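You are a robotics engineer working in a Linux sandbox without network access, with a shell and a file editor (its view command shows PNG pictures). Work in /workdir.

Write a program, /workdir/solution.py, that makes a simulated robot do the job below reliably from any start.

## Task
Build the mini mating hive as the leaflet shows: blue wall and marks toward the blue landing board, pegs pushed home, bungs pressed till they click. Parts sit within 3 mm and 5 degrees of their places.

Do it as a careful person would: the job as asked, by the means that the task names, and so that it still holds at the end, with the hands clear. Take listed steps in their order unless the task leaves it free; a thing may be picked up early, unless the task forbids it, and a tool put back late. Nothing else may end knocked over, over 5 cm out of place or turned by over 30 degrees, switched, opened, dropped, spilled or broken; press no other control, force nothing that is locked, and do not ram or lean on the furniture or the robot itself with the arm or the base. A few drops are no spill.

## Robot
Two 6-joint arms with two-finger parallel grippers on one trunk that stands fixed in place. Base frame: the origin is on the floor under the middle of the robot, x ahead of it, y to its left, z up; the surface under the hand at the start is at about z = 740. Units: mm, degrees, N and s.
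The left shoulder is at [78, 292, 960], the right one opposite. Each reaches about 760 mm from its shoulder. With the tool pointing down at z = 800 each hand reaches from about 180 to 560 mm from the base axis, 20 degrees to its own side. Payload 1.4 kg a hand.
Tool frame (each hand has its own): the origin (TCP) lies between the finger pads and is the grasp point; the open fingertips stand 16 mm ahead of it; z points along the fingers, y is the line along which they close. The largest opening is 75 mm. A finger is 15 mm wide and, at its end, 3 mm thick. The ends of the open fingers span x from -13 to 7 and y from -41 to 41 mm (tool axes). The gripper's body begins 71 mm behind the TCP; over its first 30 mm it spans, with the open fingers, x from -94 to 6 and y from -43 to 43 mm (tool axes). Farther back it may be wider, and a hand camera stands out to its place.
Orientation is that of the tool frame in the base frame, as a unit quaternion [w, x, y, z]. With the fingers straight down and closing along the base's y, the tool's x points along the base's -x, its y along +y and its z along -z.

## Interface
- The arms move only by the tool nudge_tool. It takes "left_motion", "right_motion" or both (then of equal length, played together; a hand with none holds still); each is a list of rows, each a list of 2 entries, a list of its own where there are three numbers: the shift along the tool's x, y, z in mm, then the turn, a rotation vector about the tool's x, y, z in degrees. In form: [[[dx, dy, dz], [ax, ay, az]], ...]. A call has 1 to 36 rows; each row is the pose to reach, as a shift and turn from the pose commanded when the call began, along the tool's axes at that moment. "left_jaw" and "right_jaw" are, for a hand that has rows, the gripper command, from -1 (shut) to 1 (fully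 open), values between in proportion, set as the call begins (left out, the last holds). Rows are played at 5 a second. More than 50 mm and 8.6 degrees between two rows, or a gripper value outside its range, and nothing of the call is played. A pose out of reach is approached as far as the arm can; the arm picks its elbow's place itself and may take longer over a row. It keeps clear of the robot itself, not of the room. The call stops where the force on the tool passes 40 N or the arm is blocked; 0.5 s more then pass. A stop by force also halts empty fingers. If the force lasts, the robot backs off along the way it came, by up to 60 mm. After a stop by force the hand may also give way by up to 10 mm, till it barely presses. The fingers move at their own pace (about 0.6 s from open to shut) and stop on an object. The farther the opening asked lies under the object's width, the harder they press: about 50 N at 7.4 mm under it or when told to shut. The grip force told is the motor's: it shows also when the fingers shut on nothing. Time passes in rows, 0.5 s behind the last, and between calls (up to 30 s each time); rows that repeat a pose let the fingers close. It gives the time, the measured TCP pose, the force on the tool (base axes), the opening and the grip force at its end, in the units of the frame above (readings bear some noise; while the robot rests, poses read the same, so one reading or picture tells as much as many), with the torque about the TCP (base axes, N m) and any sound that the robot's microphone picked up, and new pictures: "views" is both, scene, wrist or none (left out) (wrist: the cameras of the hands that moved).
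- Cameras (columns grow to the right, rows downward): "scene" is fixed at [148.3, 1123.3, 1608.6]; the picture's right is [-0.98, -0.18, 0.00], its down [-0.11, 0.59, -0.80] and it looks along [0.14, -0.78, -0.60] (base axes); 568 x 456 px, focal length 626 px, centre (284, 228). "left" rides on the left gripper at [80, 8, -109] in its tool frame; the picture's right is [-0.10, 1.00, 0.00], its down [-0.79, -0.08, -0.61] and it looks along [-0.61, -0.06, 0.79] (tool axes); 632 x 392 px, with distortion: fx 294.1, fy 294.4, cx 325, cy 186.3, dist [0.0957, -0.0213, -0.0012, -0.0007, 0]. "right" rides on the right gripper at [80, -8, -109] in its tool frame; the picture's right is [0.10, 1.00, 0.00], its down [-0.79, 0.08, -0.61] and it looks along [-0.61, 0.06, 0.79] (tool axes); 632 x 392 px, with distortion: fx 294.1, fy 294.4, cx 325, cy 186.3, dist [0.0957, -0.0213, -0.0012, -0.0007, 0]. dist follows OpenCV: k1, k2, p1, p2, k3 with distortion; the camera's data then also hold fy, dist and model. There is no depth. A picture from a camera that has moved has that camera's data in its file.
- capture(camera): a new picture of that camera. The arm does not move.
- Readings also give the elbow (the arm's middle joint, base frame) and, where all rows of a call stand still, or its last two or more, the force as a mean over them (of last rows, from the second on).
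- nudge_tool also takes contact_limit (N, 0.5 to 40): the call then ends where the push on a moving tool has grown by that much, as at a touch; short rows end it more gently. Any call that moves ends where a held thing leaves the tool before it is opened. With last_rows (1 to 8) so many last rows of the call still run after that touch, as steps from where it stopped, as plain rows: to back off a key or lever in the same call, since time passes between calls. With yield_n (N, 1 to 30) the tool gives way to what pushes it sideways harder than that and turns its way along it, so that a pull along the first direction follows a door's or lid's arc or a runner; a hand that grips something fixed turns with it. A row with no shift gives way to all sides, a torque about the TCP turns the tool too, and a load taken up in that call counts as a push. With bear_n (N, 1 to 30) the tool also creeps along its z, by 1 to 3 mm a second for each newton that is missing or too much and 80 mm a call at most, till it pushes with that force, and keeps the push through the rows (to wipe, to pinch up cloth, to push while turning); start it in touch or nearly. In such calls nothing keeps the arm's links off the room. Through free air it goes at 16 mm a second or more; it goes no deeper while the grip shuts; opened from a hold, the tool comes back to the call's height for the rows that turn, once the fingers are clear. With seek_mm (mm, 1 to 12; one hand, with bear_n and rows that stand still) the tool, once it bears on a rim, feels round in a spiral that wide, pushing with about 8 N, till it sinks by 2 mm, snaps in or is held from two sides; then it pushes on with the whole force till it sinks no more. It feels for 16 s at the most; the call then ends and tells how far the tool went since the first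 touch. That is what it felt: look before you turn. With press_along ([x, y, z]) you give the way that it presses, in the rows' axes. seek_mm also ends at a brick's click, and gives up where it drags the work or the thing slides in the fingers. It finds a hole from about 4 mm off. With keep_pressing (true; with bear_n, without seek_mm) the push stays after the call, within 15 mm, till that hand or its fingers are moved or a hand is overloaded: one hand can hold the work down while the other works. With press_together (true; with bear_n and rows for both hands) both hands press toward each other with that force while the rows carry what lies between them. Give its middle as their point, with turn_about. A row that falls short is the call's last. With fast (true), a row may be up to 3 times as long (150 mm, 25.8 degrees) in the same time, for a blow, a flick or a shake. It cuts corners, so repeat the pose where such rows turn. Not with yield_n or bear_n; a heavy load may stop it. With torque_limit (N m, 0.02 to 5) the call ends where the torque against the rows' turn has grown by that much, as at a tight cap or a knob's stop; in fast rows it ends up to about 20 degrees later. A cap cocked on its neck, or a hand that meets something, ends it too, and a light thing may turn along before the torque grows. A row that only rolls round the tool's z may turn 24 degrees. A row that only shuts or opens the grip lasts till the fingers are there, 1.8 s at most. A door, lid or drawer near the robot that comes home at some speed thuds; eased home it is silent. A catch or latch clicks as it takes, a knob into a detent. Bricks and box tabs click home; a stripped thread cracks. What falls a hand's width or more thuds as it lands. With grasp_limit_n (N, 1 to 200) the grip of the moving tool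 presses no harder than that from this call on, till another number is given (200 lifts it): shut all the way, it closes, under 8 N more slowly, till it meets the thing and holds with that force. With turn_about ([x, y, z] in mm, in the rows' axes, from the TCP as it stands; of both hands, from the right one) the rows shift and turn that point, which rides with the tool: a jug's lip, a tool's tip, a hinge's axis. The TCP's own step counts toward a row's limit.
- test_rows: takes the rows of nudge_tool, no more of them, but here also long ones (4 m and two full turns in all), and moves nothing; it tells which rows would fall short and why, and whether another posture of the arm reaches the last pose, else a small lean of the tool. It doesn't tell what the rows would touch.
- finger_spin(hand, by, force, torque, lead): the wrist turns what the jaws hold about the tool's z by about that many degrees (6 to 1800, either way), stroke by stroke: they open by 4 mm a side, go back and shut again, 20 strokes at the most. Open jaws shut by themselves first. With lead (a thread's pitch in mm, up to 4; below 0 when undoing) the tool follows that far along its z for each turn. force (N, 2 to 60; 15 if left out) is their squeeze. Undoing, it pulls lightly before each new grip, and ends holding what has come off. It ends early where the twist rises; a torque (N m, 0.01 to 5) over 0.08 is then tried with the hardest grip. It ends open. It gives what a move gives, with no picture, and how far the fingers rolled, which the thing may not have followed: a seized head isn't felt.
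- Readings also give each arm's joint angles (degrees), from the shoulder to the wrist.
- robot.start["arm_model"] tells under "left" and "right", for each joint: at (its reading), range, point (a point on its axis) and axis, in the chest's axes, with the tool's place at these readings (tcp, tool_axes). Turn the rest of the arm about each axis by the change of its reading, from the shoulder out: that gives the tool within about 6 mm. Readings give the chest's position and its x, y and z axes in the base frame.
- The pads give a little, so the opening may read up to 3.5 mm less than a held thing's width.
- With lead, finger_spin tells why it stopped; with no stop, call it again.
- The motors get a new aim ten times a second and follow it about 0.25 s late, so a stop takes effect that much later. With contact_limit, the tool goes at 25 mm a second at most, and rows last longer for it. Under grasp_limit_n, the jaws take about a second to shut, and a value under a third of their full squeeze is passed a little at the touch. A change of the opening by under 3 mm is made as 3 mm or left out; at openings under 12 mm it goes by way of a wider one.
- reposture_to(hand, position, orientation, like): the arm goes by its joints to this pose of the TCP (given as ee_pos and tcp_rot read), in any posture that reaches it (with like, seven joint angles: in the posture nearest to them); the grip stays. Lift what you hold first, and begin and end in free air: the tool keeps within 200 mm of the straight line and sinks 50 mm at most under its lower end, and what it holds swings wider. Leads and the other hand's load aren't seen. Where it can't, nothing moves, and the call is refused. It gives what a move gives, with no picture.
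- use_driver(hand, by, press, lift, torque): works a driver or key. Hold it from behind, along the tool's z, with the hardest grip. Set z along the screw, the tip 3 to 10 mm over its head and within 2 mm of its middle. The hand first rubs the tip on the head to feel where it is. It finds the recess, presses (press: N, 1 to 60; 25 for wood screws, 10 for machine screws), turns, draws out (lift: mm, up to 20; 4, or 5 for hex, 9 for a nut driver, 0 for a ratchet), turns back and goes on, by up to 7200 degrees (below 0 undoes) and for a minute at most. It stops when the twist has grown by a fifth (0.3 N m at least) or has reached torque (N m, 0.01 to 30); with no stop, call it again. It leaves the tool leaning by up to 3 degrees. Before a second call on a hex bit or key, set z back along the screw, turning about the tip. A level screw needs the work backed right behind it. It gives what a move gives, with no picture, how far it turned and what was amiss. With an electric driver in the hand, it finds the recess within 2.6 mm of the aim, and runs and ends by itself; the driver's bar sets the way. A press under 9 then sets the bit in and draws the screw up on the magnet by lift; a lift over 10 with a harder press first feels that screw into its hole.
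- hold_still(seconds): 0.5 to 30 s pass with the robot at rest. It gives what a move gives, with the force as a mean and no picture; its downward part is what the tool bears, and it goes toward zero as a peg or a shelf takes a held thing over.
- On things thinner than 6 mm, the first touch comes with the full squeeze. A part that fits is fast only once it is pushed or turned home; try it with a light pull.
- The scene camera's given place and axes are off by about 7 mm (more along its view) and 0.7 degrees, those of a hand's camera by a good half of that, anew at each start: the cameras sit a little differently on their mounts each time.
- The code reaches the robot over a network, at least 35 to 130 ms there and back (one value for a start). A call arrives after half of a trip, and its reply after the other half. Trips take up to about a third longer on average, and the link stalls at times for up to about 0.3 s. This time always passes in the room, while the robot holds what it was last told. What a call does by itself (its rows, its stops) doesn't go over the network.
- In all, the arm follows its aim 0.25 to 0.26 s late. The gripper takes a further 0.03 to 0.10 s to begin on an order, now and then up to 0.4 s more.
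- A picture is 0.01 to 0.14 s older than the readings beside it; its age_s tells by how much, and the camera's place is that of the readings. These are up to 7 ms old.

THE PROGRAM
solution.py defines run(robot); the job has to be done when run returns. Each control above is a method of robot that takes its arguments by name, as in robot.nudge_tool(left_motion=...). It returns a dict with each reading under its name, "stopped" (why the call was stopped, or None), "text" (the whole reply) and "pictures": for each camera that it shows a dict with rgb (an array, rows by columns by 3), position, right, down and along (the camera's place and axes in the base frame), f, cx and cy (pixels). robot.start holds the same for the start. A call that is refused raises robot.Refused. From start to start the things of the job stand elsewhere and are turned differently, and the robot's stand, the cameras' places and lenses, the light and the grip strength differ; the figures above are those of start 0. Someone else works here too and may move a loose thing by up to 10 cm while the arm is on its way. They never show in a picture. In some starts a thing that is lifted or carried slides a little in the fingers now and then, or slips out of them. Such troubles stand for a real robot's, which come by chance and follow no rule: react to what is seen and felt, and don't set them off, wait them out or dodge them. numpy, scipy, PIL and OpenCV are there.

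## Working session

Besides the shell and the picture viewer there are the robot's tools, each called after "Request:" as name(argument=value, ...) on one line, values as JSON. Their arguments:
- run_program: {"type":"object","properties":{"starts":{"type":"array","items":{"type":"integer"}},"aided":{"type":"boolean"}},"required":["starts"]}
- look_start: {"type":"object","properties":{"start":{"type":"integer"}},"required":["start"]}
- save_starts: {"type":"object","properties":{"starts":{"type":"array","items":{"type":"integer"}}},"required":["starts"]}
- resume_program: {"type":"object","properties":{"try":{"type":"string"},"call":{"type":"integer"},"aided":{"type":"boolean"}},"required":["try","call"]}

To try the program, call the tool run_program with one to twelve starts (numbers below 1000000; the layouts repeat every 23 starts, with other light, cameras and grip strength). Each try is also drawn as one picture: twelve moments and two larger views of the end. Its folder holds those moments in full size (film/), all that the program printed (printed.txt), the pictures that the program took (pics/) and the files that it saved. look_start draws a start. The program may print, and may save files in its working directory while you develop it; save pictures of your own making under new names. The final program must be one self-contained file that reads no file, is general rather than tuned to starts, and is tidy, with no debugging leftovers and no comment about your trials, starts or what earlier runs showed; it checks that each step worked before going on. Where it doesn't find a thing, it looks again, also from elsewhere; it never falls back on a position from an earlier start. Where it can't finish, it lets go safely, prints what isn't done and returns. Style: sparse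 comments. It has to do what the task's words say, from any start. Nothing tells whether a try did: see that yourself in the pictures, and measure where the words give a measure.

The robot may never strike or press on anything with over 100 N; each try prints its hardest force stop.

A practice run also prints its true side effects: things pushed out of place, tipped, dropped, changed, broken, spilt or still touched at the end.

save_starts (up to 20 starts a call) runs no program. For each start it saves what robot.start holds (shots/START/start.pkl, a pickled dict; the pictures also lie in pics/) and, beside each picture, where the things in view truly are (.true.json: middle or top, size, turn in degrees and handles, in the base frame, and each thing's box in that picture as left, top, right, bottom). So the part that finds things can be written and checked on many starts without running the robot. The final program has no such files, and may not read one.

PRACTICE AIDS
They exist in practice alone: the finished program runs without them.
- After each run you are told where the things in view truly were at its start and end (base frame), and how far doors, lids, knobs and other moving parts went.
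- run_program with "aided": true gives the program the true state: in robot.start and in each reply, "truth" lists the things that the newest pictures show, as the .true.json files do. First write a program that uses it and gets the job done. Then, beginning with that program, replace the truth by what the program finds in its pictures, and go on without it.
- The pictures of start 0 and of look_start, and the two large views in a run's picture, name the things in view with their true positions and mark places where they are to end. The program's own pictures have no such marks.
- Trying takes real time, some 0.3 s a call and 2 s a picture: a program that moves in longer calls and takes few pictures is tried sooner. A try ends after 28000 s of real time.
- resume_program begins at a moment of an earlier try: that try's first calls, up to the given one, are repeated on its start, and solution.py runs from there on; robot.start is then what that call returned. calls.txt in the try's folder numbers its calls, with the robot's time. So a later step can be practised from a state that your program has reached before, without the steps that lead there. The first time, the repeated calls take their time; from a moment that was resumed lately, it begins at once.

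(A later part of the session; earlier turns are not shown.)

```bash
cd /workdir; cat src/f_find.py
```

```text
# ---------------------------------------------------------------- finding things by their colours

# an area of (log(red / green), log(blue / green)) and a range of log(green), in hundredths and relative to the table
TONES = {TABLE: (rect(-9, 9, -9, 9), -50, 25), PLY: (rect(-40, -10, -5, 28), 55, 200), PINE: (rect(-36, -5, -10, 17), 10, 200), PRINT: (rect(-40, -10, 0, 35), 30, 200),
         WHITE: ([(-40, 17), (-22, 4), (-6, 4), (-15, 35), (-40, 35)], -20, 200), STEEL: (rect(-37, -19, 17, 37), -35, 52),
         GLASS: (rect(-37, -19, 15, 33), 0, 50), BLACK: (rect(-37, -7, 6, 37), -200, -35), RACK: (rect(-10, 10, -30, -2), 20, 80),
         BLUE: (rect(-130, -50, 30, 130), -200, 200), GREEN: (rect(-130, -50, -130, -10), -200, 200),
         ORANGE: (rect(20, 48, -130, -45), -200, 200), WAX: (rect(-12, 12, -110, -40), -200, 50),
         YELLOW: ([(-38, -8), (-20, -10), (-8, -35), (18, -55), (20, -130), (-30, -130)], -90, 200),
         RED: ([(22, 21), (22, 45), (130, 45), (130, -30), (80, -20), (55, 10)], -200, 200),
         BRICK: ([(20, 6), (45, 4), (70, -20), (70, -55), (40, -50), (20, -15)], -200, 200)}
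rng = np.random.default_rng(0)
DIRECTIONS = np.array([unit([np.cos(2.4 * k + 1), np.sin(2.4 * k + 1), np.tan(np.arcsin(k / 100 - .995))]) for k in range(200)])


@functools.lru_cache(24)
def tones(view):
    """The three channels, in hundredths and with 128 for the table."""
    r, g, b = cv2.split(np.log(cv2.GaussianBlur(view.rgb, (0, 0), .7).astype(np.float32) + 6))
    tone = np.stack([r - g - .34, b - g + .34, g - 4.48])
    coarse = tone[:, ::6, ::6].reshape(3, -1)
    table = coarse[:, (abs(coarse) < [[.12], [.12], [.45]]).all(0)]
    middle = np.median(table, 1)[:, None, None] if table.shape[1] > 500 else 0
    return np.clip((tone - middle) * 100 + 128.5, 0, 255).astype(np.uint8)


@functools.lru_cache(None)
def tone_tables(colour):
    area, low, high = TONES[colour]
    hues = cv2.fillPoly(np.zeros((256, 256), np.float32), [np.array(area) + 128], 1)
    return cv2.GaussianBlur(hues, (0, 0), 2.5), np.clip(np.minimum(np.arange(256) - 128 - low, high + 128 - np.arange(256)) / 15 + .5, 0, 1).astype(np.float32)


def colour_share(view, colour):
    (red, blue, light), (hues, lights) = tones(view), tone_tables(colour)
    return hues[blue, red] * cv2.LUT(light, lights)


@functools.lru_cache(None)
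def confusable(a, b):
    return a == PRINT or a == GREY and b in (WHITE, STEEL, GLASS, BLACK, PRINT) or a in TONES and all((x * y).max() > .6 for x, y in zip(tone_tables(a), tone_tables(b)))


def probes(items, reach, up, top, most=80):
    """For each colour, pairs of points just inside and just outside the borders of its faces."""
    pairs = {}
    for shape, T in items:
        for loops, normal, colour, lift in shape.faces:
            shows = colour in TONES and up @ T[:3, :3] @ normal > (.5 if colour == RACK else -.5)
            for k, loop in enumerate(loops if shows else []):
                a = shape.vertices[loop]
                along = np.roll(a, -1, 0) - a
                area, length = np.cross(a, along).sum(0) @ normal / 2, norm(along, axis=1)
                if k and abs(area) < 300:
                    continue
                i = rng.choice(len(a), rng.poisson(length.sum() / 3), p=length / length.sum())
                border = a[i] + rng.random((len(i), 1)) * along[i]
                out = np.cross(along[i], normal) / length[i, None] * np.sign(area) * (-1 if k else 1)
                inner, outer = border - out * min(.7 * reach, abs(area) / length.sum()), border + out * reach
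                clear = (abs(outer[:, None] - shape.blocks[:, :3]) > shape.blocks[:, 3:] + .5).any(2).all(1) | (lift > 0)
                pairs.setdefault(colour, []).extend(apply(T, np.stack([inner, outer], 1)[clear & (apply(T, inner) @ up < top)]))
    return {colour: (np.array(p)[rng.permutation(len(p))[:most]], len(p) ** .5) for colour, p in pairs.items() if p}


@functools.lru_cache(None)
def surface_points(shape, count=150):
    """Points spread over the faces of a shape, their normals, and from which directions nothing of it hides them."""
    corners, normals = [], []
    for loops, normal, _, _ in shape.faces:
        loop = shape.vertices[loops[0]]
        corners += [(loop.mean(0), loop[i - 1], loop[i]) for i in range(len(loop))]
        normals += [normal] * len(loop)
    corners = np.array(corners)
    area = np.cumsum(norm(np.cross(corners[:, 1] - corners[:, 0], corners[:, 2] - corners[:, 0]), axis=1))
    k = np.searchsorted(area, (np.arange(count) + .5) / count * area[-1])
    points, normals = (rng.dirichlet([1, 1, 1], count)[..., None] * corners[k]).sum(1), np.array(normals)[k]
    relative = shape.blocks[:, :3] - points[:, None]
    own = (abs(relative + .3 * normals[:, None]) < shape.blocks[:, 3:]).all(2)
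    middle, half = relative / DIRECTIONS[:, None, None], shape.blocks[:, 3:] / abs(DIRECTIONS[:, None, None])
    hit = (middle + half).min(3) > np.maximum((middle - half).max(3), .3)
    return points, normals, ~(hit & ~own).any(2)


def evolve(Ts, judge, centre, radius, free, finest):
    """Improves the best of these poses by trial, keeping unlike ones alive; gives (score, pose), best first."""
    scores = judge(Ts)
    for keep, spread in zip((240, 160, 120, 100, 80, 70, 60, 50, 50, 50), np.geomspace(.25 * radius + 4 * finest, finest, 10)):
        order = np.argsort(-scores)[:4 * keep]
        marks = np.c_[Ts[order, :3, :3].reshape(-1, 9), (Ts[order, :3, :3] @ centre + Ts[order, :3, 3]) / radius]
        rivals = np.tril(cdist(marks, marks) < .8, -1).sum(1)
        Ts = np.repeat(Ts[order[np.argsort(-scores[order] * .85 ** rivals)[:keep]]], 12, 0)
        change = rng.normal(size=(len(Ts), 6)) * free * spread * (np.arange(len(Ts)) % 12 > 0)[:, None] * rng.random((len(Ts), 1))
        R = Rotation.from_rotvec(change[:, 3:] / radius).as_matrix() @ Ts[:, :3, :3]
        Ts[:, :3, 3] += change[:, :3] + (Ts[:, :3, :3] - R) @ centre
        Ts[:, :3, :3] = R
        scores = judge(Ts).reshape(-1, 12)
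        Ts, scores = Ts[np.arange(len(scores)) * 12 + scores.argmax(1)], scores.max(1)
    return [(scores[k], Ts[k]) for k in np.argsort(-scores)]


def moved_points(Ts, points):
    return ((Ts[:, :3].reshape(-1, 4).astype(np.float32)) @ np.c_[points, np.ones(len(points))].T.astype(np.float32)).reshape(len(Ts), 3, -1)


class Finder:
    """Looks for things in a set of views, leaving out what known things hide or explain."""

    def __init__(self, world, views, ignore=()):
        self.sights = []
        for view in views:
            world.recall(view)
            eye = inv(view.arm.camera())
            items = [(t.shape, eye @ t.T) for t in world.in_view(view.arm, view) if t not in ignore]
            depth, face = view.render(items)
            free = 1 / np.maximum(cv2.dilate(np.where(view.valid & ~view.behind_hand, depth, 1), np.ones((3, 3))), 1e-4)
            self.sights.append((view, eye, free, face.astype(np.int16), [f[2] for shape, _ in items for f in shape.faces]))

    def evidence(self, sight, colour):
        """For each pixel: how well it shows the colour, and up to what distance that tells something."""
        view, _, free, face, colours = sight
        known = {c: confusable(c, colour) for c in set(colours)}
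        unclear = cv2.dilate(np.array([known[c] for c in colours] + [0], np.uint8)[face], np.ones((5, 5)))
        return cv2.merge([colour_share(view, colour), np.where(unclear, -1, free).astype(np.float32)])

    def volume(self, colour, low, size, step):
        """How consistently each cell of a box shows the colour."""
        nx, ny, nz = size.tolist()
        total, weight = np.full((nz, ny, nx), .03, np.float32), np.full((nz, ny, nx), .4, np.float32)
        for sight in self.sights:
            view, eye, image = sight[0], sight[1], self.evidence(sight, colour)
            K = np.array([[view.f, 0, view.c[0]], [0, view.f, view.c[1]], [0, 0, 1]])
            across = (np.arange(nx) * eye[2, 0] + np.arange(ny)[:, None] * eye[2, 1]).astype(np.float32) * step
            for k in range(nz):
                corner = apply(eye, low + k * step * UP)
                share, free = cv2.split(cv2.warpPerspective(image, K @ np.c_[eye[:3, :2] * step, corner], (nx, ny),
                                                            flags=cv2.WARP_INVERSE_MAP | cv2.INTER_NEAREST))
                distance = across + np.float32(corner[2] + step / 2)
                w = ((distance < free) & (distance > 50)) * (1e5 / (distance * distance + 3e4))
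                total[k] += w * share
                weight[k] += w
        return np.pad(total / weight, 1)

    def search(self, items, low, high, rest=None, step=4., avoid=(), turn=180):
        """Likely poses in a box. With rest they are that pose, turned and shifted over the table."""
        up, free = (0 * UP, np.ones(6)) if rest is None else (rest[2, :3], np.array([1, 1, 0, 0, 0, 1]))
        pairs, volumes, starts = probes(items, step, up, high[2] - TABLE_Z + 1), {}, []
        for colour, (points, _) in pairs.items():
            top = high[2] if rest is None else min(apply(rest, points)[..., 2].max() + step, high[2])
            volume = volumes[colour] = self.volume(colour, low, np.ceil((np.r_[high[:2], max(top, low[2])] - low) / step).astype(int) + 1, step)
            for place, radius in avoid:
                x, y = ((place - low) / step + 1).astype(int)[:2].tolist()
                volume *= cv2.circle(np.ones(volume.shape[1:], np.float32), (x, y), int(radius / step), .1, -1)
            for point in points[:12, 0]:
                layer = 0 if rest is None else int(np.clip((apply(rest, point)[2] - low[2]) / step + 1.5, 1, len(volume) - 2))
                part, n = volume if rest is None else volume[layer:layer + 1], 700 // len(pairs)
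                cells = np.flatnonzero(part >= .3 * part.max())
                chance = part.ravel()[cells].astype(float) ** 3
                places = low + step * (np.transpose(np.unravel_index(rng.choice(cells, n, p=chance / chance.sum()), part.shape))[:, ::-1] - 1)
                Ts = np.tile(np.eye(4) if rest is None else rest, (n, 1, 1))
                turns = Rotation.random(n, rng) if rest is None else Rotation.from_rotvec(rng.uniform(-turn, turn, (n, 1)) * RAD * UP)
                Ts[:, :3, :3] = turns.as_matrix() @ Ts[:, :3, :3]
                Ts[:, :3, 3] += (places - Ts[:, :3, :3] @ point - Ts[:, :3, 3]) * free[:3]
                starts.append(Ts)

        def judge(Ts):
            total, to_cells = 0, pose(1.5 - low / step, np.eye(3) / step) @ Ts
            for colour, (points, weight) in pairs.items():
                x, y, z = np.moveaxis(moved_points(to_cells, points.reshape(-1, 3)).astype(np.int32), 1, 0)
                values = volumes[colour].ravel()[np.ravel_multi_index((z, y, x), volumes[colour].shape, mode="clip")]
                total = total + weight * (values[:, ::2].mean(1) - (.6 if rest is not None else .8) * values[:, 1::2].mean(1))
            return total / sum(weight for _, weight in pairs.values())

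        Ts, points = np.concatenate(starts), np.vstack([p[:, 0] for p, _ in pairs.values()])
        return evolve(Ts, judge, points.mean(0), norm(points.std(0)), free, step / 4)

    def orient(self, shape, place):
        """Likely poses of a part of one colour near a place, by how well outline and shading fit the views."""
        points, normals, bare = surface_points(shape)
        centre, colour, merits, used = points.mean(0), shape.faces[0][2], [], []
        cloud = place + rng.normal(size=(60, 3)) * shape.radius / 3
        for view, eye, free, *_ in self.sights:
            around = apply(eye, cloud)
            limit = cv2.remap(free, *view.pixels(around)[None].astype(np.float32).transpose(2, 0, 1), cv2.INTER_NEAREST)[0]
            merits.append(np.mean((limit > around[:, 2] - shape.radius) & (around[:, 2] > 50)) ** 2 / norm(around.mean(0)))
        for k in np.argsort(merits)[::-1][:np.count_nonzero(merits)][:7]:
            view, eye = self.sights[k][:2]
            share, free = cv2.split(self.evidence(self.sights[k], colour))
            lit = np.clip((tones(view)[0].astype(np.float32) + tones(view)[2] - 281) / 30, -1, 1)
            used.append((view, eye, cv2.merge([2 * share - .9, .5 * share * lit, free])))

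        def judge(Ts):
            total, upward = np.zeros(len(Ts)), np.clip((Ts[:, 2, :3] @ normals.T - .45) / .35, -1, 1).astype(np.float32)
            for view, eye, image in used:
                seen = eye @ Ts
                x, y, z = np.moveaxis(moved_points(seen, points), 1, 0)
                toward = inv(seen)[:, :3, 3] - centre
                toward /= norm(toward, axis=1)[:, None]
                facing = np.maximum(toward @ normals.T, 0).astype(np.float32) * bare[(toward @ DIRECTIONS.T).argmax(1)]
                scale = np.float32(view.f) / np.maximum(z, 20)
                fits, lit, free = cv2.split(cv2.remap(image, x * scale + np.float32(view.c[0]), y * scale + np.float32(view.c[1]), cv2.INTER_LINEAR))
                total += (facing * (fits + lit * upward) * (z < free + 3)).mean(1)
            sunk = np.maximum(TABLE_Z - 1 - moved_points(Ts, points)[:, 2].min(1), 0)
            return total * 4 / max(len(used), 1) - .04 * sunk

        Ts = np.tile(np.eye(4), (2400, 1, 1))
        square = Rotation.from_rotvec(rng.uniform(-3.2, 3.2, (1200, 1)) * UP) * Rotation.create_group("O")[rng.integers(24, size=1200)]
        Ts[:, :3, :3] = np.r_[Rotation.random(1200, rng).as_matrix(), square.as_matrix()]
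        Ts[:, :3, 3] = place - Ts[:, :3, :3] @ centre + rng.normal(size=(len(Ts), 3)) * shape.radius / 12
        return evolve(Ts, judge, centre, norm(points.std(0)), np.ones(6), .5)


    def table_outline(self):
        low, step = np.array([0, -900, TABLE_Z]), 8.
        shown = self.volume(TABLE, low, np.array([140, 225, 1]), step)[1, 1:-1, 1:-1] > .45
        cells = cv2.findNonZero(cv2.dilate(cv2.erode(shown.astype(np.uint8), np.ones((5, 5))), np.ones((7, 7))))
        return cv2.approxPolyDP(cv2.convexHull(cells), 1, True)[:, 0] * step + low[:2]


ON_TABLE = pose([0, 0, TABLE_Z])


def best_views(world, centre, views):
    ranked = []
    for view in views:
        world.recall(view)
        x, y, z = apply(inv(view.arm.camera()), centre)
        ranked.append(max(z, 1) * (1 + (x / z) ** 4 + 8 * (y / z) ** 4 + 4 * (y > 0) * (1 - min(abs(x / z), .8))) + 1e6 * (z < 40))
    return [views[k] for k in np.argsort(ranked)]


def agreement(world, bodies, views):
    """Fits these bodies to the views; gives the share of their edges that was found."""
    scores = []
    for view in views:
        world.recall(view)
        scores += world.observe(view.arm, view, bodies, .3).values()
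    return sum(share * n for share, n in scores) / (sum(n for _, n in scores) + 5)


def distinct(found, shape, most):
    kept = []
    for score, T in found:
        points = apply(T, shape.vertices[::max(len(shape.vertices) // 24, 1)])
        if score > .6 * found[0][0] and len(kept) < most and all(
                norm(points[:, None] - apply(other, shape.vertices), axis=2).min(1).max() > 4 + .05 * shape.radius for _, other in kept):
            kept.append((score, T))
    return kept


def flipped(shape, T):
    """The poses above the table in which the main block of a shape stays where it is at this one."""
    middle = pose(shape.blocks[0, :3])
    Ts = [T @ middle @ pose(R=rot(180 * axis)) @ inv(middle) for axis in np.eye(3)]
    return [T for T in Ts if apply(T, shape.vertices)[:, 2].min() > TABLE_Z - 5]


Trial = collections.namedtuple("Trial", "merit share pose state")


def trials(world, group, found, views, spread, shuffled=False):
    """Tries poses of a group [(body, pose in the group)] against the edges in the best views."""
    results, before, first = [], world.snapshot(), group[0][0]
    for score, T in found:
        first.reset(T, spread)
        for body, place in group[1:]:
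            body.reset(T @ place, [1, 1, .2, .5, .2, .5], first)
        best = best_views(world, apply(T, first.shape.centre), views)[:5]
        share = agreement(world, [body for body, _ in group], rng.permutation(best) if shuffled else best)
        results.append(Trial(share + min(score, 1) / 2, share, first.T, world.snapshot()))
        world.restore(before)
    return results


def winner(results):
    return max(results, key=lambda trial: trial.merit)


def locate(world, body, views, low, high, rests=(), contents=(), likely=()):
    """Finds a part: at the likely poses, else resting in one of these ways, else in any pose. Gives the share of its edges found."""
    group, shape, tried = [(body, np.eye(4)), *contents], body.shape, collections.defaultdict(list)
    items, small = [(b.shape, T) for b, T in group], shape.radius < 60
    best = winner([Trial(0, 0, None, world.snapshot())] + trials(world, group, [(.5, T) for T in likely], views, LOOSE * 1.2 if body.loose else LYING * 3))
    finder = Finder(world, views, [b for b, _ in group])
    rounds = [None] * small + list(rests) * (1 if len(rests) > 1 else 3) + [None] * 3 * body.loose
    for k, rest in enumerate(rounds):
        if best.share > max(.8 - .05 * k, .6):
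            break
        found = finder.search(items, low, high, rest, avoid=tried[id(rest)])
        place = apply(found[0][1], shape.weight_centre)
        if rest is None and small:
            found = finder.orient(shape, apply(found[0][1], surface_points(shape)[0].mean(0)))
        found = distinct(found, shape, 7 if small else 3)
        if len(shape.turns) == 1 and found:
            found += [(found[0][0], T) for T in flipped(shape, found[0][1])]
        outcome = trials(world, group, found, views, LOOSE * 1.5 if rest is None or len(rests) > 1 else LYING * 4)
        if max((trial.share for trial in outcome), default=0) < (.4 if rest is None else .25):
            tried[id(rest)].append((place, shape.radius))
        best = winner([best] + outcome)
    for _ in range(3):
        if small and .2 < best.share < .9:
            variants = [(2 * (best.merit - best.share), T) for T in [best.pose] * 2 + flipped(shape, best.pose)]
            best = winner([best] + trials(world, group, variants, views, LOOSE * 2, True))
    world.restore(best.state)
    return best.share
```

```bash
cd /workdir; cat src/e_world.py; cat src/z_log.py
```

```text
# ---------------------------------------------------------------- what is known: a Kalman filter over arms and parts

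LYING, LOOSE, SLIP = np.array([1, 1, 0, 0, 0, .6]), np.array([1, 1, 1, 2, 2, 2]), np.array([1, .05, 1, .1, 1.5, .1])
LIKELY, FAINT = .45, .27


class Body:
    """A part. Its pose is kept relative to a parent: the room (None), a hand or another part."""

    def __init__(self, world, name, shape, loose=True):
        self.world, self.name, self.shape, self.loose, self.slot = world, name, shape, loose, world.allot(6)
        self.parent, self.local, self.known, self.least = None, np.eye(4), False, LIKELY
        world.bodies.append(self)

    @property
    def T(self):
        return self.local if self.parent is None else self.parent.T @ self.local

    def jacobian(self):
        J = np.zeros((6, len(self.world.P))) if self.parent is None else self.parent.jacobian()
        J[:, self.slot] += adjoint(self.T)
        return J

    def loosen(self, spread, frame=None):
        """Adds uncertainty along the axes of a frame; by default the room's, at the body's origin."""
        A = adjoint(inv(self.T) @ (pose(self.T[:3, 3]) if frame is None else frame))
        self.world.P[self.slot, self.slot] += A @ np.diag(np.square(spread)) @ A.T

    def shake(self, amount):
        """Allows for its having been moved: in the fingers, over the table or anyhow."""
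        if isinstance(self.parent, ArmModel):
            self.loosen(SLIP * amount, self.parent.T)
        else:
            self.loosen((LOOSE if self.loose else LYING) * amount)

    def attach(self, parent):
        T, J, P = self.T, self.jacobian(), self.world.P
        F = np.eye(len(P))
        F[self.slot] = adjoint(inv(T)) @ (J if parent is None else J - parent.jacobian())
        self.world.P = F @ P @ F.T
        self.parent, self.local = parent, T if parent is None else inv(parent.T) @ T

    def reset(self, T, spread, parent=None, frame=None):
        self.parent, self.local = parent, T if parent is None else inv(parent.T) @ T
        self.world.P[self.slot] = self.world.P[:, self.slot] = 0
        self.known, self.least = True, LIKELY
        self.loosen(spread, frame)


class ArmModel:
    """Where a hand and its camera truly are, given the motor readings."""
    OFFSET, BASE, PLAY, MOUNT, DRIFT = (slice(k, k + 6) for k in range(0, 30, 6))
    DRIFT_SPREAD = np.array([.07, .06, .06, .1, .1, .12])
    PLAY_SCALE = np.array([.2, 3, 3, .4, .6, .8])

    def __init__(self, world, name):
        self.world, self.name, self.side = world, name, 1 if name == "left" else -1
        self.slot, self.origin = world.allot(30), pose([60, 300 * self.side, 960])
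        self.errors = np.r_[np.zeros(6), 0, 0, -2, 0, -.6, 0, -.19, -.19, -.07, -.09, -.15, -.13, np.zeros(12)]
        spread = np.r_[.8, .9, 1.2, 3.5, 2, 2.5, 5, 5, 4, .5, .5, .2, [.05] * 6, 2.5, 2.5, 4.5, .3, .3, .3, self.DRIFT_SPREAD]
        usual, mix = np.array([15., 20, 85, 75, 90, 15]), np.eye(30)
        mix[6:9, :6] = -(adjoint(pose(-forward(self.side, usual)[:3, 3])) @ joint_twists(self.side, usual))[:3]
        world.P[self.slot, self.slot] = mix @ np.diag(spread ** 2) @ mix.T
        self.q, self.command, self.play, self.opening, self.cached = None, None, np.zeros(6), 75., None

    def read(self, reply):
        q = np.delete(reply[self.name + "_joint angles"], 2)
        T = pose(reply[self.name + "_ee_pos"], quaternion_matrix(reply[self.name + "_tcp_rot"]))
        J = adjoint(inv(T)) @ joint_twists(self.side, q)
        weight = 1 / np.square([.12, .12, .12, .06, .06, .06])
        q = q + np.linalg.solve(J.T * weight @ J + np.eye(6) / .04 ** 2, J.T @ (weight * untwist(inv(forward(self.side, q)) @ T)))
        if self.command is None:
            self.command = self.q = q
        least, most = (np.tanh((self.command - q + stray) / self.PLAY_SCALE) for stray in (-.2, .2))
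        self.assume(q, np.clip((self.link - q) / self.errors[self.PLAY], least, most), reply[self.name + "_gripper_width"])

    @property
    def link(self):
        """The readings less the play in the gears."""
        return self.q + self.errors[self.PLAY] * self.play

    def assume(self, q, play, opening):
        moved = np.maximum(abs(q + self.errors[self.PLAY] * play - self.link) - .04, 0)
        kept = np.exp(-moved / 30 - .05 * min(moved.max(), 2))
        drift = np.arange(len(self.world.P))[self.slot][self.DRIFT]
        self.errors[self.DRIFT] *= kept
        self.world.P[drift] *= kept[:, None]
        self.world.P[:, drift] *= kept
        self.world.P[drift, drift] += (1 - kept ** 2) * self.DRIFT_SPREAD ** 2
        self.q, self.play, self.opening, self.cached = q, play, opening, None

    def true_angles(self, q, play):
        e, pitch, roll = self.errors, (q[..., 1:4].sum(-1) - 180) * RAD, (q[..., 4] - 90) * RAD
        q = q + e[self.OFFSET] + e[self.PLAY] * play + e[self.DRIFT]
        q[..., 3] -= np.sin(pitch) * (.35 + .25 * np.cos(roll))
        q[..., 4] -= np.sin(roll) * np.cos(pitch) * .28
        return q

    def base(self):
        return self.origin @ twist(self.errors[self.BASE]) @ inv(self.origin)

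    def tool_at(self, q, play=0):
        return self.base() @ forward(self.side, self.true_angles(q, play))

    def angles_for(self, T, play=0):
        """Motor angles that truly bring the tool to T."""
        goal = inverse(self.side, inv(self.base()) @ T)
        q = goal - self.errors[self.OFFSET]
        return q + goal - self.true_angles(q, play)

    @property
    def T(self):
        if self.cached is None:
            self.cached = self.tool_at(self.q, self.play)
        return self.cached

    def mount(self):
        return camera_mount(self.side) @ twist(self.errors[self.MOUNT])

    def camera(self):
        return self.T @ self.mount()

    def jacobian(self, of_camera=False):
        J, own = np.zeros((6, len(self.world.P))), np.zeros((6, 30))
        own[:, self.OFFSET] = own[:, self.DRIFT] = adjoint(self.base()) @ joint_twists(self.side, self.true_angles(self.q, self.play))
        own[:, self.PLAY] = own[:, self.OFFSET] * self.play
        own[:, self.BASE] = adjoint(self.origin)
        if of_camera:
            own[:, self.MOUNT] = adjoint(self.camera())
        J[:, self.slot] = own
        return J

    @property
    def shape(self):
        return gripper_shape(self.side, self.opening)


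class World:
    SLACK = np.square([.1, .1, .1, .05, .05, .05])

    def __init__(self):
        self.P, self.bodies, self.arms = np.zeros((0, 0)), [], []

    def allot(self, size):
        self.P = np.pad(self.P, (0, size))
        return slice(len(self.P) - size, len(self.P))

    def state(self):
        return [a.errors.copy() for a in self.arms], [b.local for b in self.bodies]

    def set_state(self, state, change):
        for arm, errors in zip(self.arms, state[0]):
            arm.errors, arm.cached = errors + change[arm.slot], None
        for body, local in zip(self.bodies, state[1]):
            body.local = local @ twist(change[body.slot])

    def snapshot(self):
        return self.state(), self.P.copy(), [(b.parent, b.known, b.least) for b in self.bodies]

    def restore(self, snapshot):
        self.P = snapshot[1].copy()
        self.set_state(snapshot[0], np.zeros(len(self.P)))
        for body, standing in zip(self.bodies, snapshot[2]):
            body.parent, body.known, body.least = standing

    def constrain(self, A, values, spread):
        """Takes in that A @ (change of state) should be these values."""
        PA = self.P @ A.T
        gain = PA @ np.linalg.inv(A @ PA + np.diag(np.square(spread)))
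        self.set_state(self.state(), gain @ values)
        self.P = self.P - gain @ PA.T

    def recall(self, view=None):
        """Puts the arms as they were in a view, or as they are now."""
        for k, arm in enumerate(self.arms):
            arm.assume(*(view.postures[k] if view else arm.posture))

    def in_view(self, arm, view):
        eye = inv(arm.camera())
        return [t for t in self.arms + [b for b in self.bodies if b.known] if view.may_show(t.shape, eye @ t.T)]

    def observe(self, arm, view, wanted, least=None):
        """Fits the filter to the edges in a picture. Returns (share of edges found, their number) for each thing."""
        things, start = self.in_view(arm, view), self.state()
        shapes = [thing.shape for thing in things]
        result, used = {}, [t for t in things if t in wanted]
        while used:
            scores, change, shrink = self.fit_edges(arm, view, things, shapes, used, start)
            result.update(scores)
            wrong = [t for t in used if scores[t][0] < (least or t.least) and scores[t][1] >= 8]
            if not wrong:
                self.P = self.P - shrink
                self.P = (self.P + self.P.T) / 2
                break
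            used = [t for t in used if t not in wrong]
            self.set_state(start, 0 * change)
        return result

    def fit_edges(self, arm, view, things, shapes, used, start):
        n, change, slack = 6 * len(used), np.zeros(len(self.P)), np.zeros(6 * len(used))
        belief, limit = None, 30.
        while True:
            eye, J = inv(arm.camera()), arm.jacobian(of_camera=True)
            A = np.vstack([adjoint(inv(t.T)) @ (t.jacobian() - J) for t in used])
            prior = A @ self.P @ A.T + np.diag(np.tile(self.SLACK, len(used)))
            belief = prior if belief is None else belief
            items = [(shape, eye @ t.T) for shape, t in zip(shapes, things)]
            order, matches, widest = [things.index(t) for t in used], [], 0
            for k, e in enumerate(view.edges(items, order, eye[:3, 2], 6. if limit > 8 else 4.)):
                part = slice(6 * k, 6 * k + 6)
                if len(e) >= 8:
                    j = view.jacobian(e, items[order[k]][1])
                    spread = np.clip(1.5 * np.sqrt(((j @ belief[part, part]) * j).sum(1)), 1.2, limit / 2)
                    widest = max(widest, np.median(spread))
                    matches.append((used[k], part, j, spread, view.scan(e, np.ceil(2 * np.percentile(spread, 80)))))
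            here = A @ change
            y, scores = here + slack, {t: (0., 0) for t in used}
            for narrowing in (1., .7, .5, .35):
                H, b = np.zeros((n, n)), np.zeros(n)
                for thing, part, j, spread, scan in matches:
                    expected = j @ (y - here)[part]
                    place, strength = nearest_steps(scan, expected, np.maximum(spread * narrowing, 1))
                    scale = np.maximum(spread * narrowing * .6, .45)
                    weight = strength / (scale ** 2 + (place - expected) ** 2) / 4
                    H[part, part], b[part] = j.T * weight @ j, j.T @ (weight * (place + j @ here[part]))
                    scores[thing] = (np.mean((abs(place - expected) < .9) & (strength > 0)), len(j))
                solver = np.linalg.inv(np.eye(n) + H @ prior)
                y = prior @ solver @ b
            change = self.P @ A.T @ solver @ b
            slack = y - A @ change
            self.set_state(start, change)
            if widest < 1.6 and np.abs(y - here).max() < 1.5 or limit < 2.5:
                return scores, change, self.P @ A.T @ solver @ H @ A @ self.P
            belief, limit = 9 * prior @ solver + .1 * belief, min(limit, 2 * widest + 2) * .6

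    def find_fingers(self, arm, view):
        """Corrects the camera's place on the hand from the outline of the fingers."""
        T, grid = inv(arm.mount()), np.arange(-13.5, 14, 1.5)
        e = view.edges([(arm.shape, T)], [0], -T[:3, 2], 6.)[0]
        dark = cv2.GaussianBlur(((view.rgb.max(2) < 80) & (np.ptp(view.rgb, axis=2) < 20)).astype(np.float32), (0, 0), 2)
        shifts = np.array(list(itertools.product(grid, repeat=3)))
        uv, outward = view.pixels(apply(T, e.points) + shifts[:, None]), 3 * e.normal * np.where(e.inside[:, :1], 1, -1)
        best = shifts[(sample(dark, uv - outward) - sample(dark, uv + outward)).mean(1).argmax()]
        A = np.eye(len(self.P))[arm.slot][arm.MOUNT][:3]
        self.constrain(A, -best, [1.2, 1.2, 1.5])
        self.observe(arm, view, [arm], LIKELY)


import pickle, time, os, traceback
DEV = dict(n=0, t=0., file=None, cpu=time.process_time())


def say(*a):
    if DEV["file"] is None:
        DEV["file"] = open(DEV.get("path", "dev.txt"), "w")
    print(f"{DEV['n']:4d} {DEV['t']:5.0f}", *a, file=DEV["file"], flush=True)


def short(b):
    return "".join(w[:3] for w in b.name.split()[:1]) + (b.name[-4] if "rack" in b.name else "") + str(b.world.bodies.index(b) - 6 if b.name in ("long wall", "frame", "peg", "bung") else "")


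class Logged:
    def __init__(self, robot, first=0):
        self.robot, self.file, self.start = robot, open("log.pk", "wb"), robot.start
        DEV["n"] = first
        self.note("start", {}, robot.start)

    def note(self, name, kw, o):
        o = dict(o)
        o["pictures"] = {k: {a: b for a, b in p.items() if a != "rgb"} for k, p in o.get("pictures", {}).items()}
        o.update(n=DEV["n"], call=name, kw=kw)
        DEV["t"] = o.get("t", DEV["t"])
        text = o.get("text", "")
        extra = [l for l in text.split("\n") if l and not l.startswith(("t: ", "stops so far", "left_", "right_", "chest ", "left joints", "right joints"))]
        if o.get("stopped") or extra and name != "start":
            say("   !!", o.get("stopped"), str(extra)[:300])
        pickle.dump(o, self.file)
        self.file.flush()

    def __getattr__(self, name):
        f = getattr(self.robot, name)
        if name == "Refused":
            return f

        def call(*a, **kw):
            if DEV["t"] > globals().get("CAP", 1e9): raise Cap
            o = f(*a, **kw)
            DEV["n"] += 1
            self.note(name, kw, o)
            return o
        return call


def state_of(B):
    things = B.hands + B.world.bodies
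    ix = lambda x: None if x is None else things.index(x)
    return dict(P=B.world.P, n=DEV["n"], outline=B.outline, certainty={ix(k): v for k, v in B.certainty.items()}, unfilled=len(B.unfilled),
                seated={ix(k): v for k, v in B.seated.items()}, samples=[B.samples.get(h) for h in B.hands],
                bodies=[(ix(b.parent), b.local, b.known) for b in B.world.bodies],
                hands=[{**{k: v for k, v in h.__dict__.items() if k not in ("world", "robot", "load", "reply", "cached")}, "load": ix(h.load)} for h in B.hands])


def checkpoint(B):
    pickle.dump({**state_of(B), "samples": [v and v.__dict__ for v in state_of(B)["samples"]]}, open(f"cp{DEV['n']}.pk", "wb"))
    say("CHECKPOINT", len(SEATS) - len(B.unfilled), "cpu", round(time.process_time() - DEV["cpu"]), "rss", __import__("resource").getrusage(0).ru_maxrss // 1024)


def load_state(B, s):
    things = B.hands + B.world.bodies
    at = lambda k: None if k is None else things[k]
    B.world.P, B.outline = s["P"], s["outline"]
    B.room.shape = room_shape(B.outline)
    B.certainty = {at(k): v for k, v in s["certainty"].items()}
    B.unfilled, B.seated = list(SEATS[len(SEATS) - s["unfilled"]:]), {at(k): v for k, v in s["seated"].items()}
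    for b, (p, T, known) in zip(B.world.bodies, s["bodies"]):
        b.parent, b.local, b.known = at(p), T, known
    for h, d, v in zip(B.hands, s["hands"], s["samples"]):
        h.__dict__.update({**d, "load": at(d["load"]), "cached": None})
        B.samples[h] = View.__new__(View)
        B.samples[h].__dict__.update(v)
    DEV["n"] = s["n"]


def resume(B):
    import glob
    q = np.r_[B.hands[0].q, B.hands[1].q]
    best = min(((abs(np.r_[s["hands"][0]["q"], s["hands"][1]["q"]] - q).max(), -int(f.split("/")[-2][:3]), f) for f in glob.glob("/workdir/runs/0[12][0-9]*/cp*.pk") + glob.glob("/workdir/runs/0[3-9]*/cp*.pk") + glob.glob("/workdir/runs/1*/cp*.pk")
                if int(f.split("/")[-2][:3]) >= 19 for s in [pickle.load(open(f, "rb"))]))
    load_state(B, pickle.load(open(best[2], "rb")))
    say("resumed", best)
```

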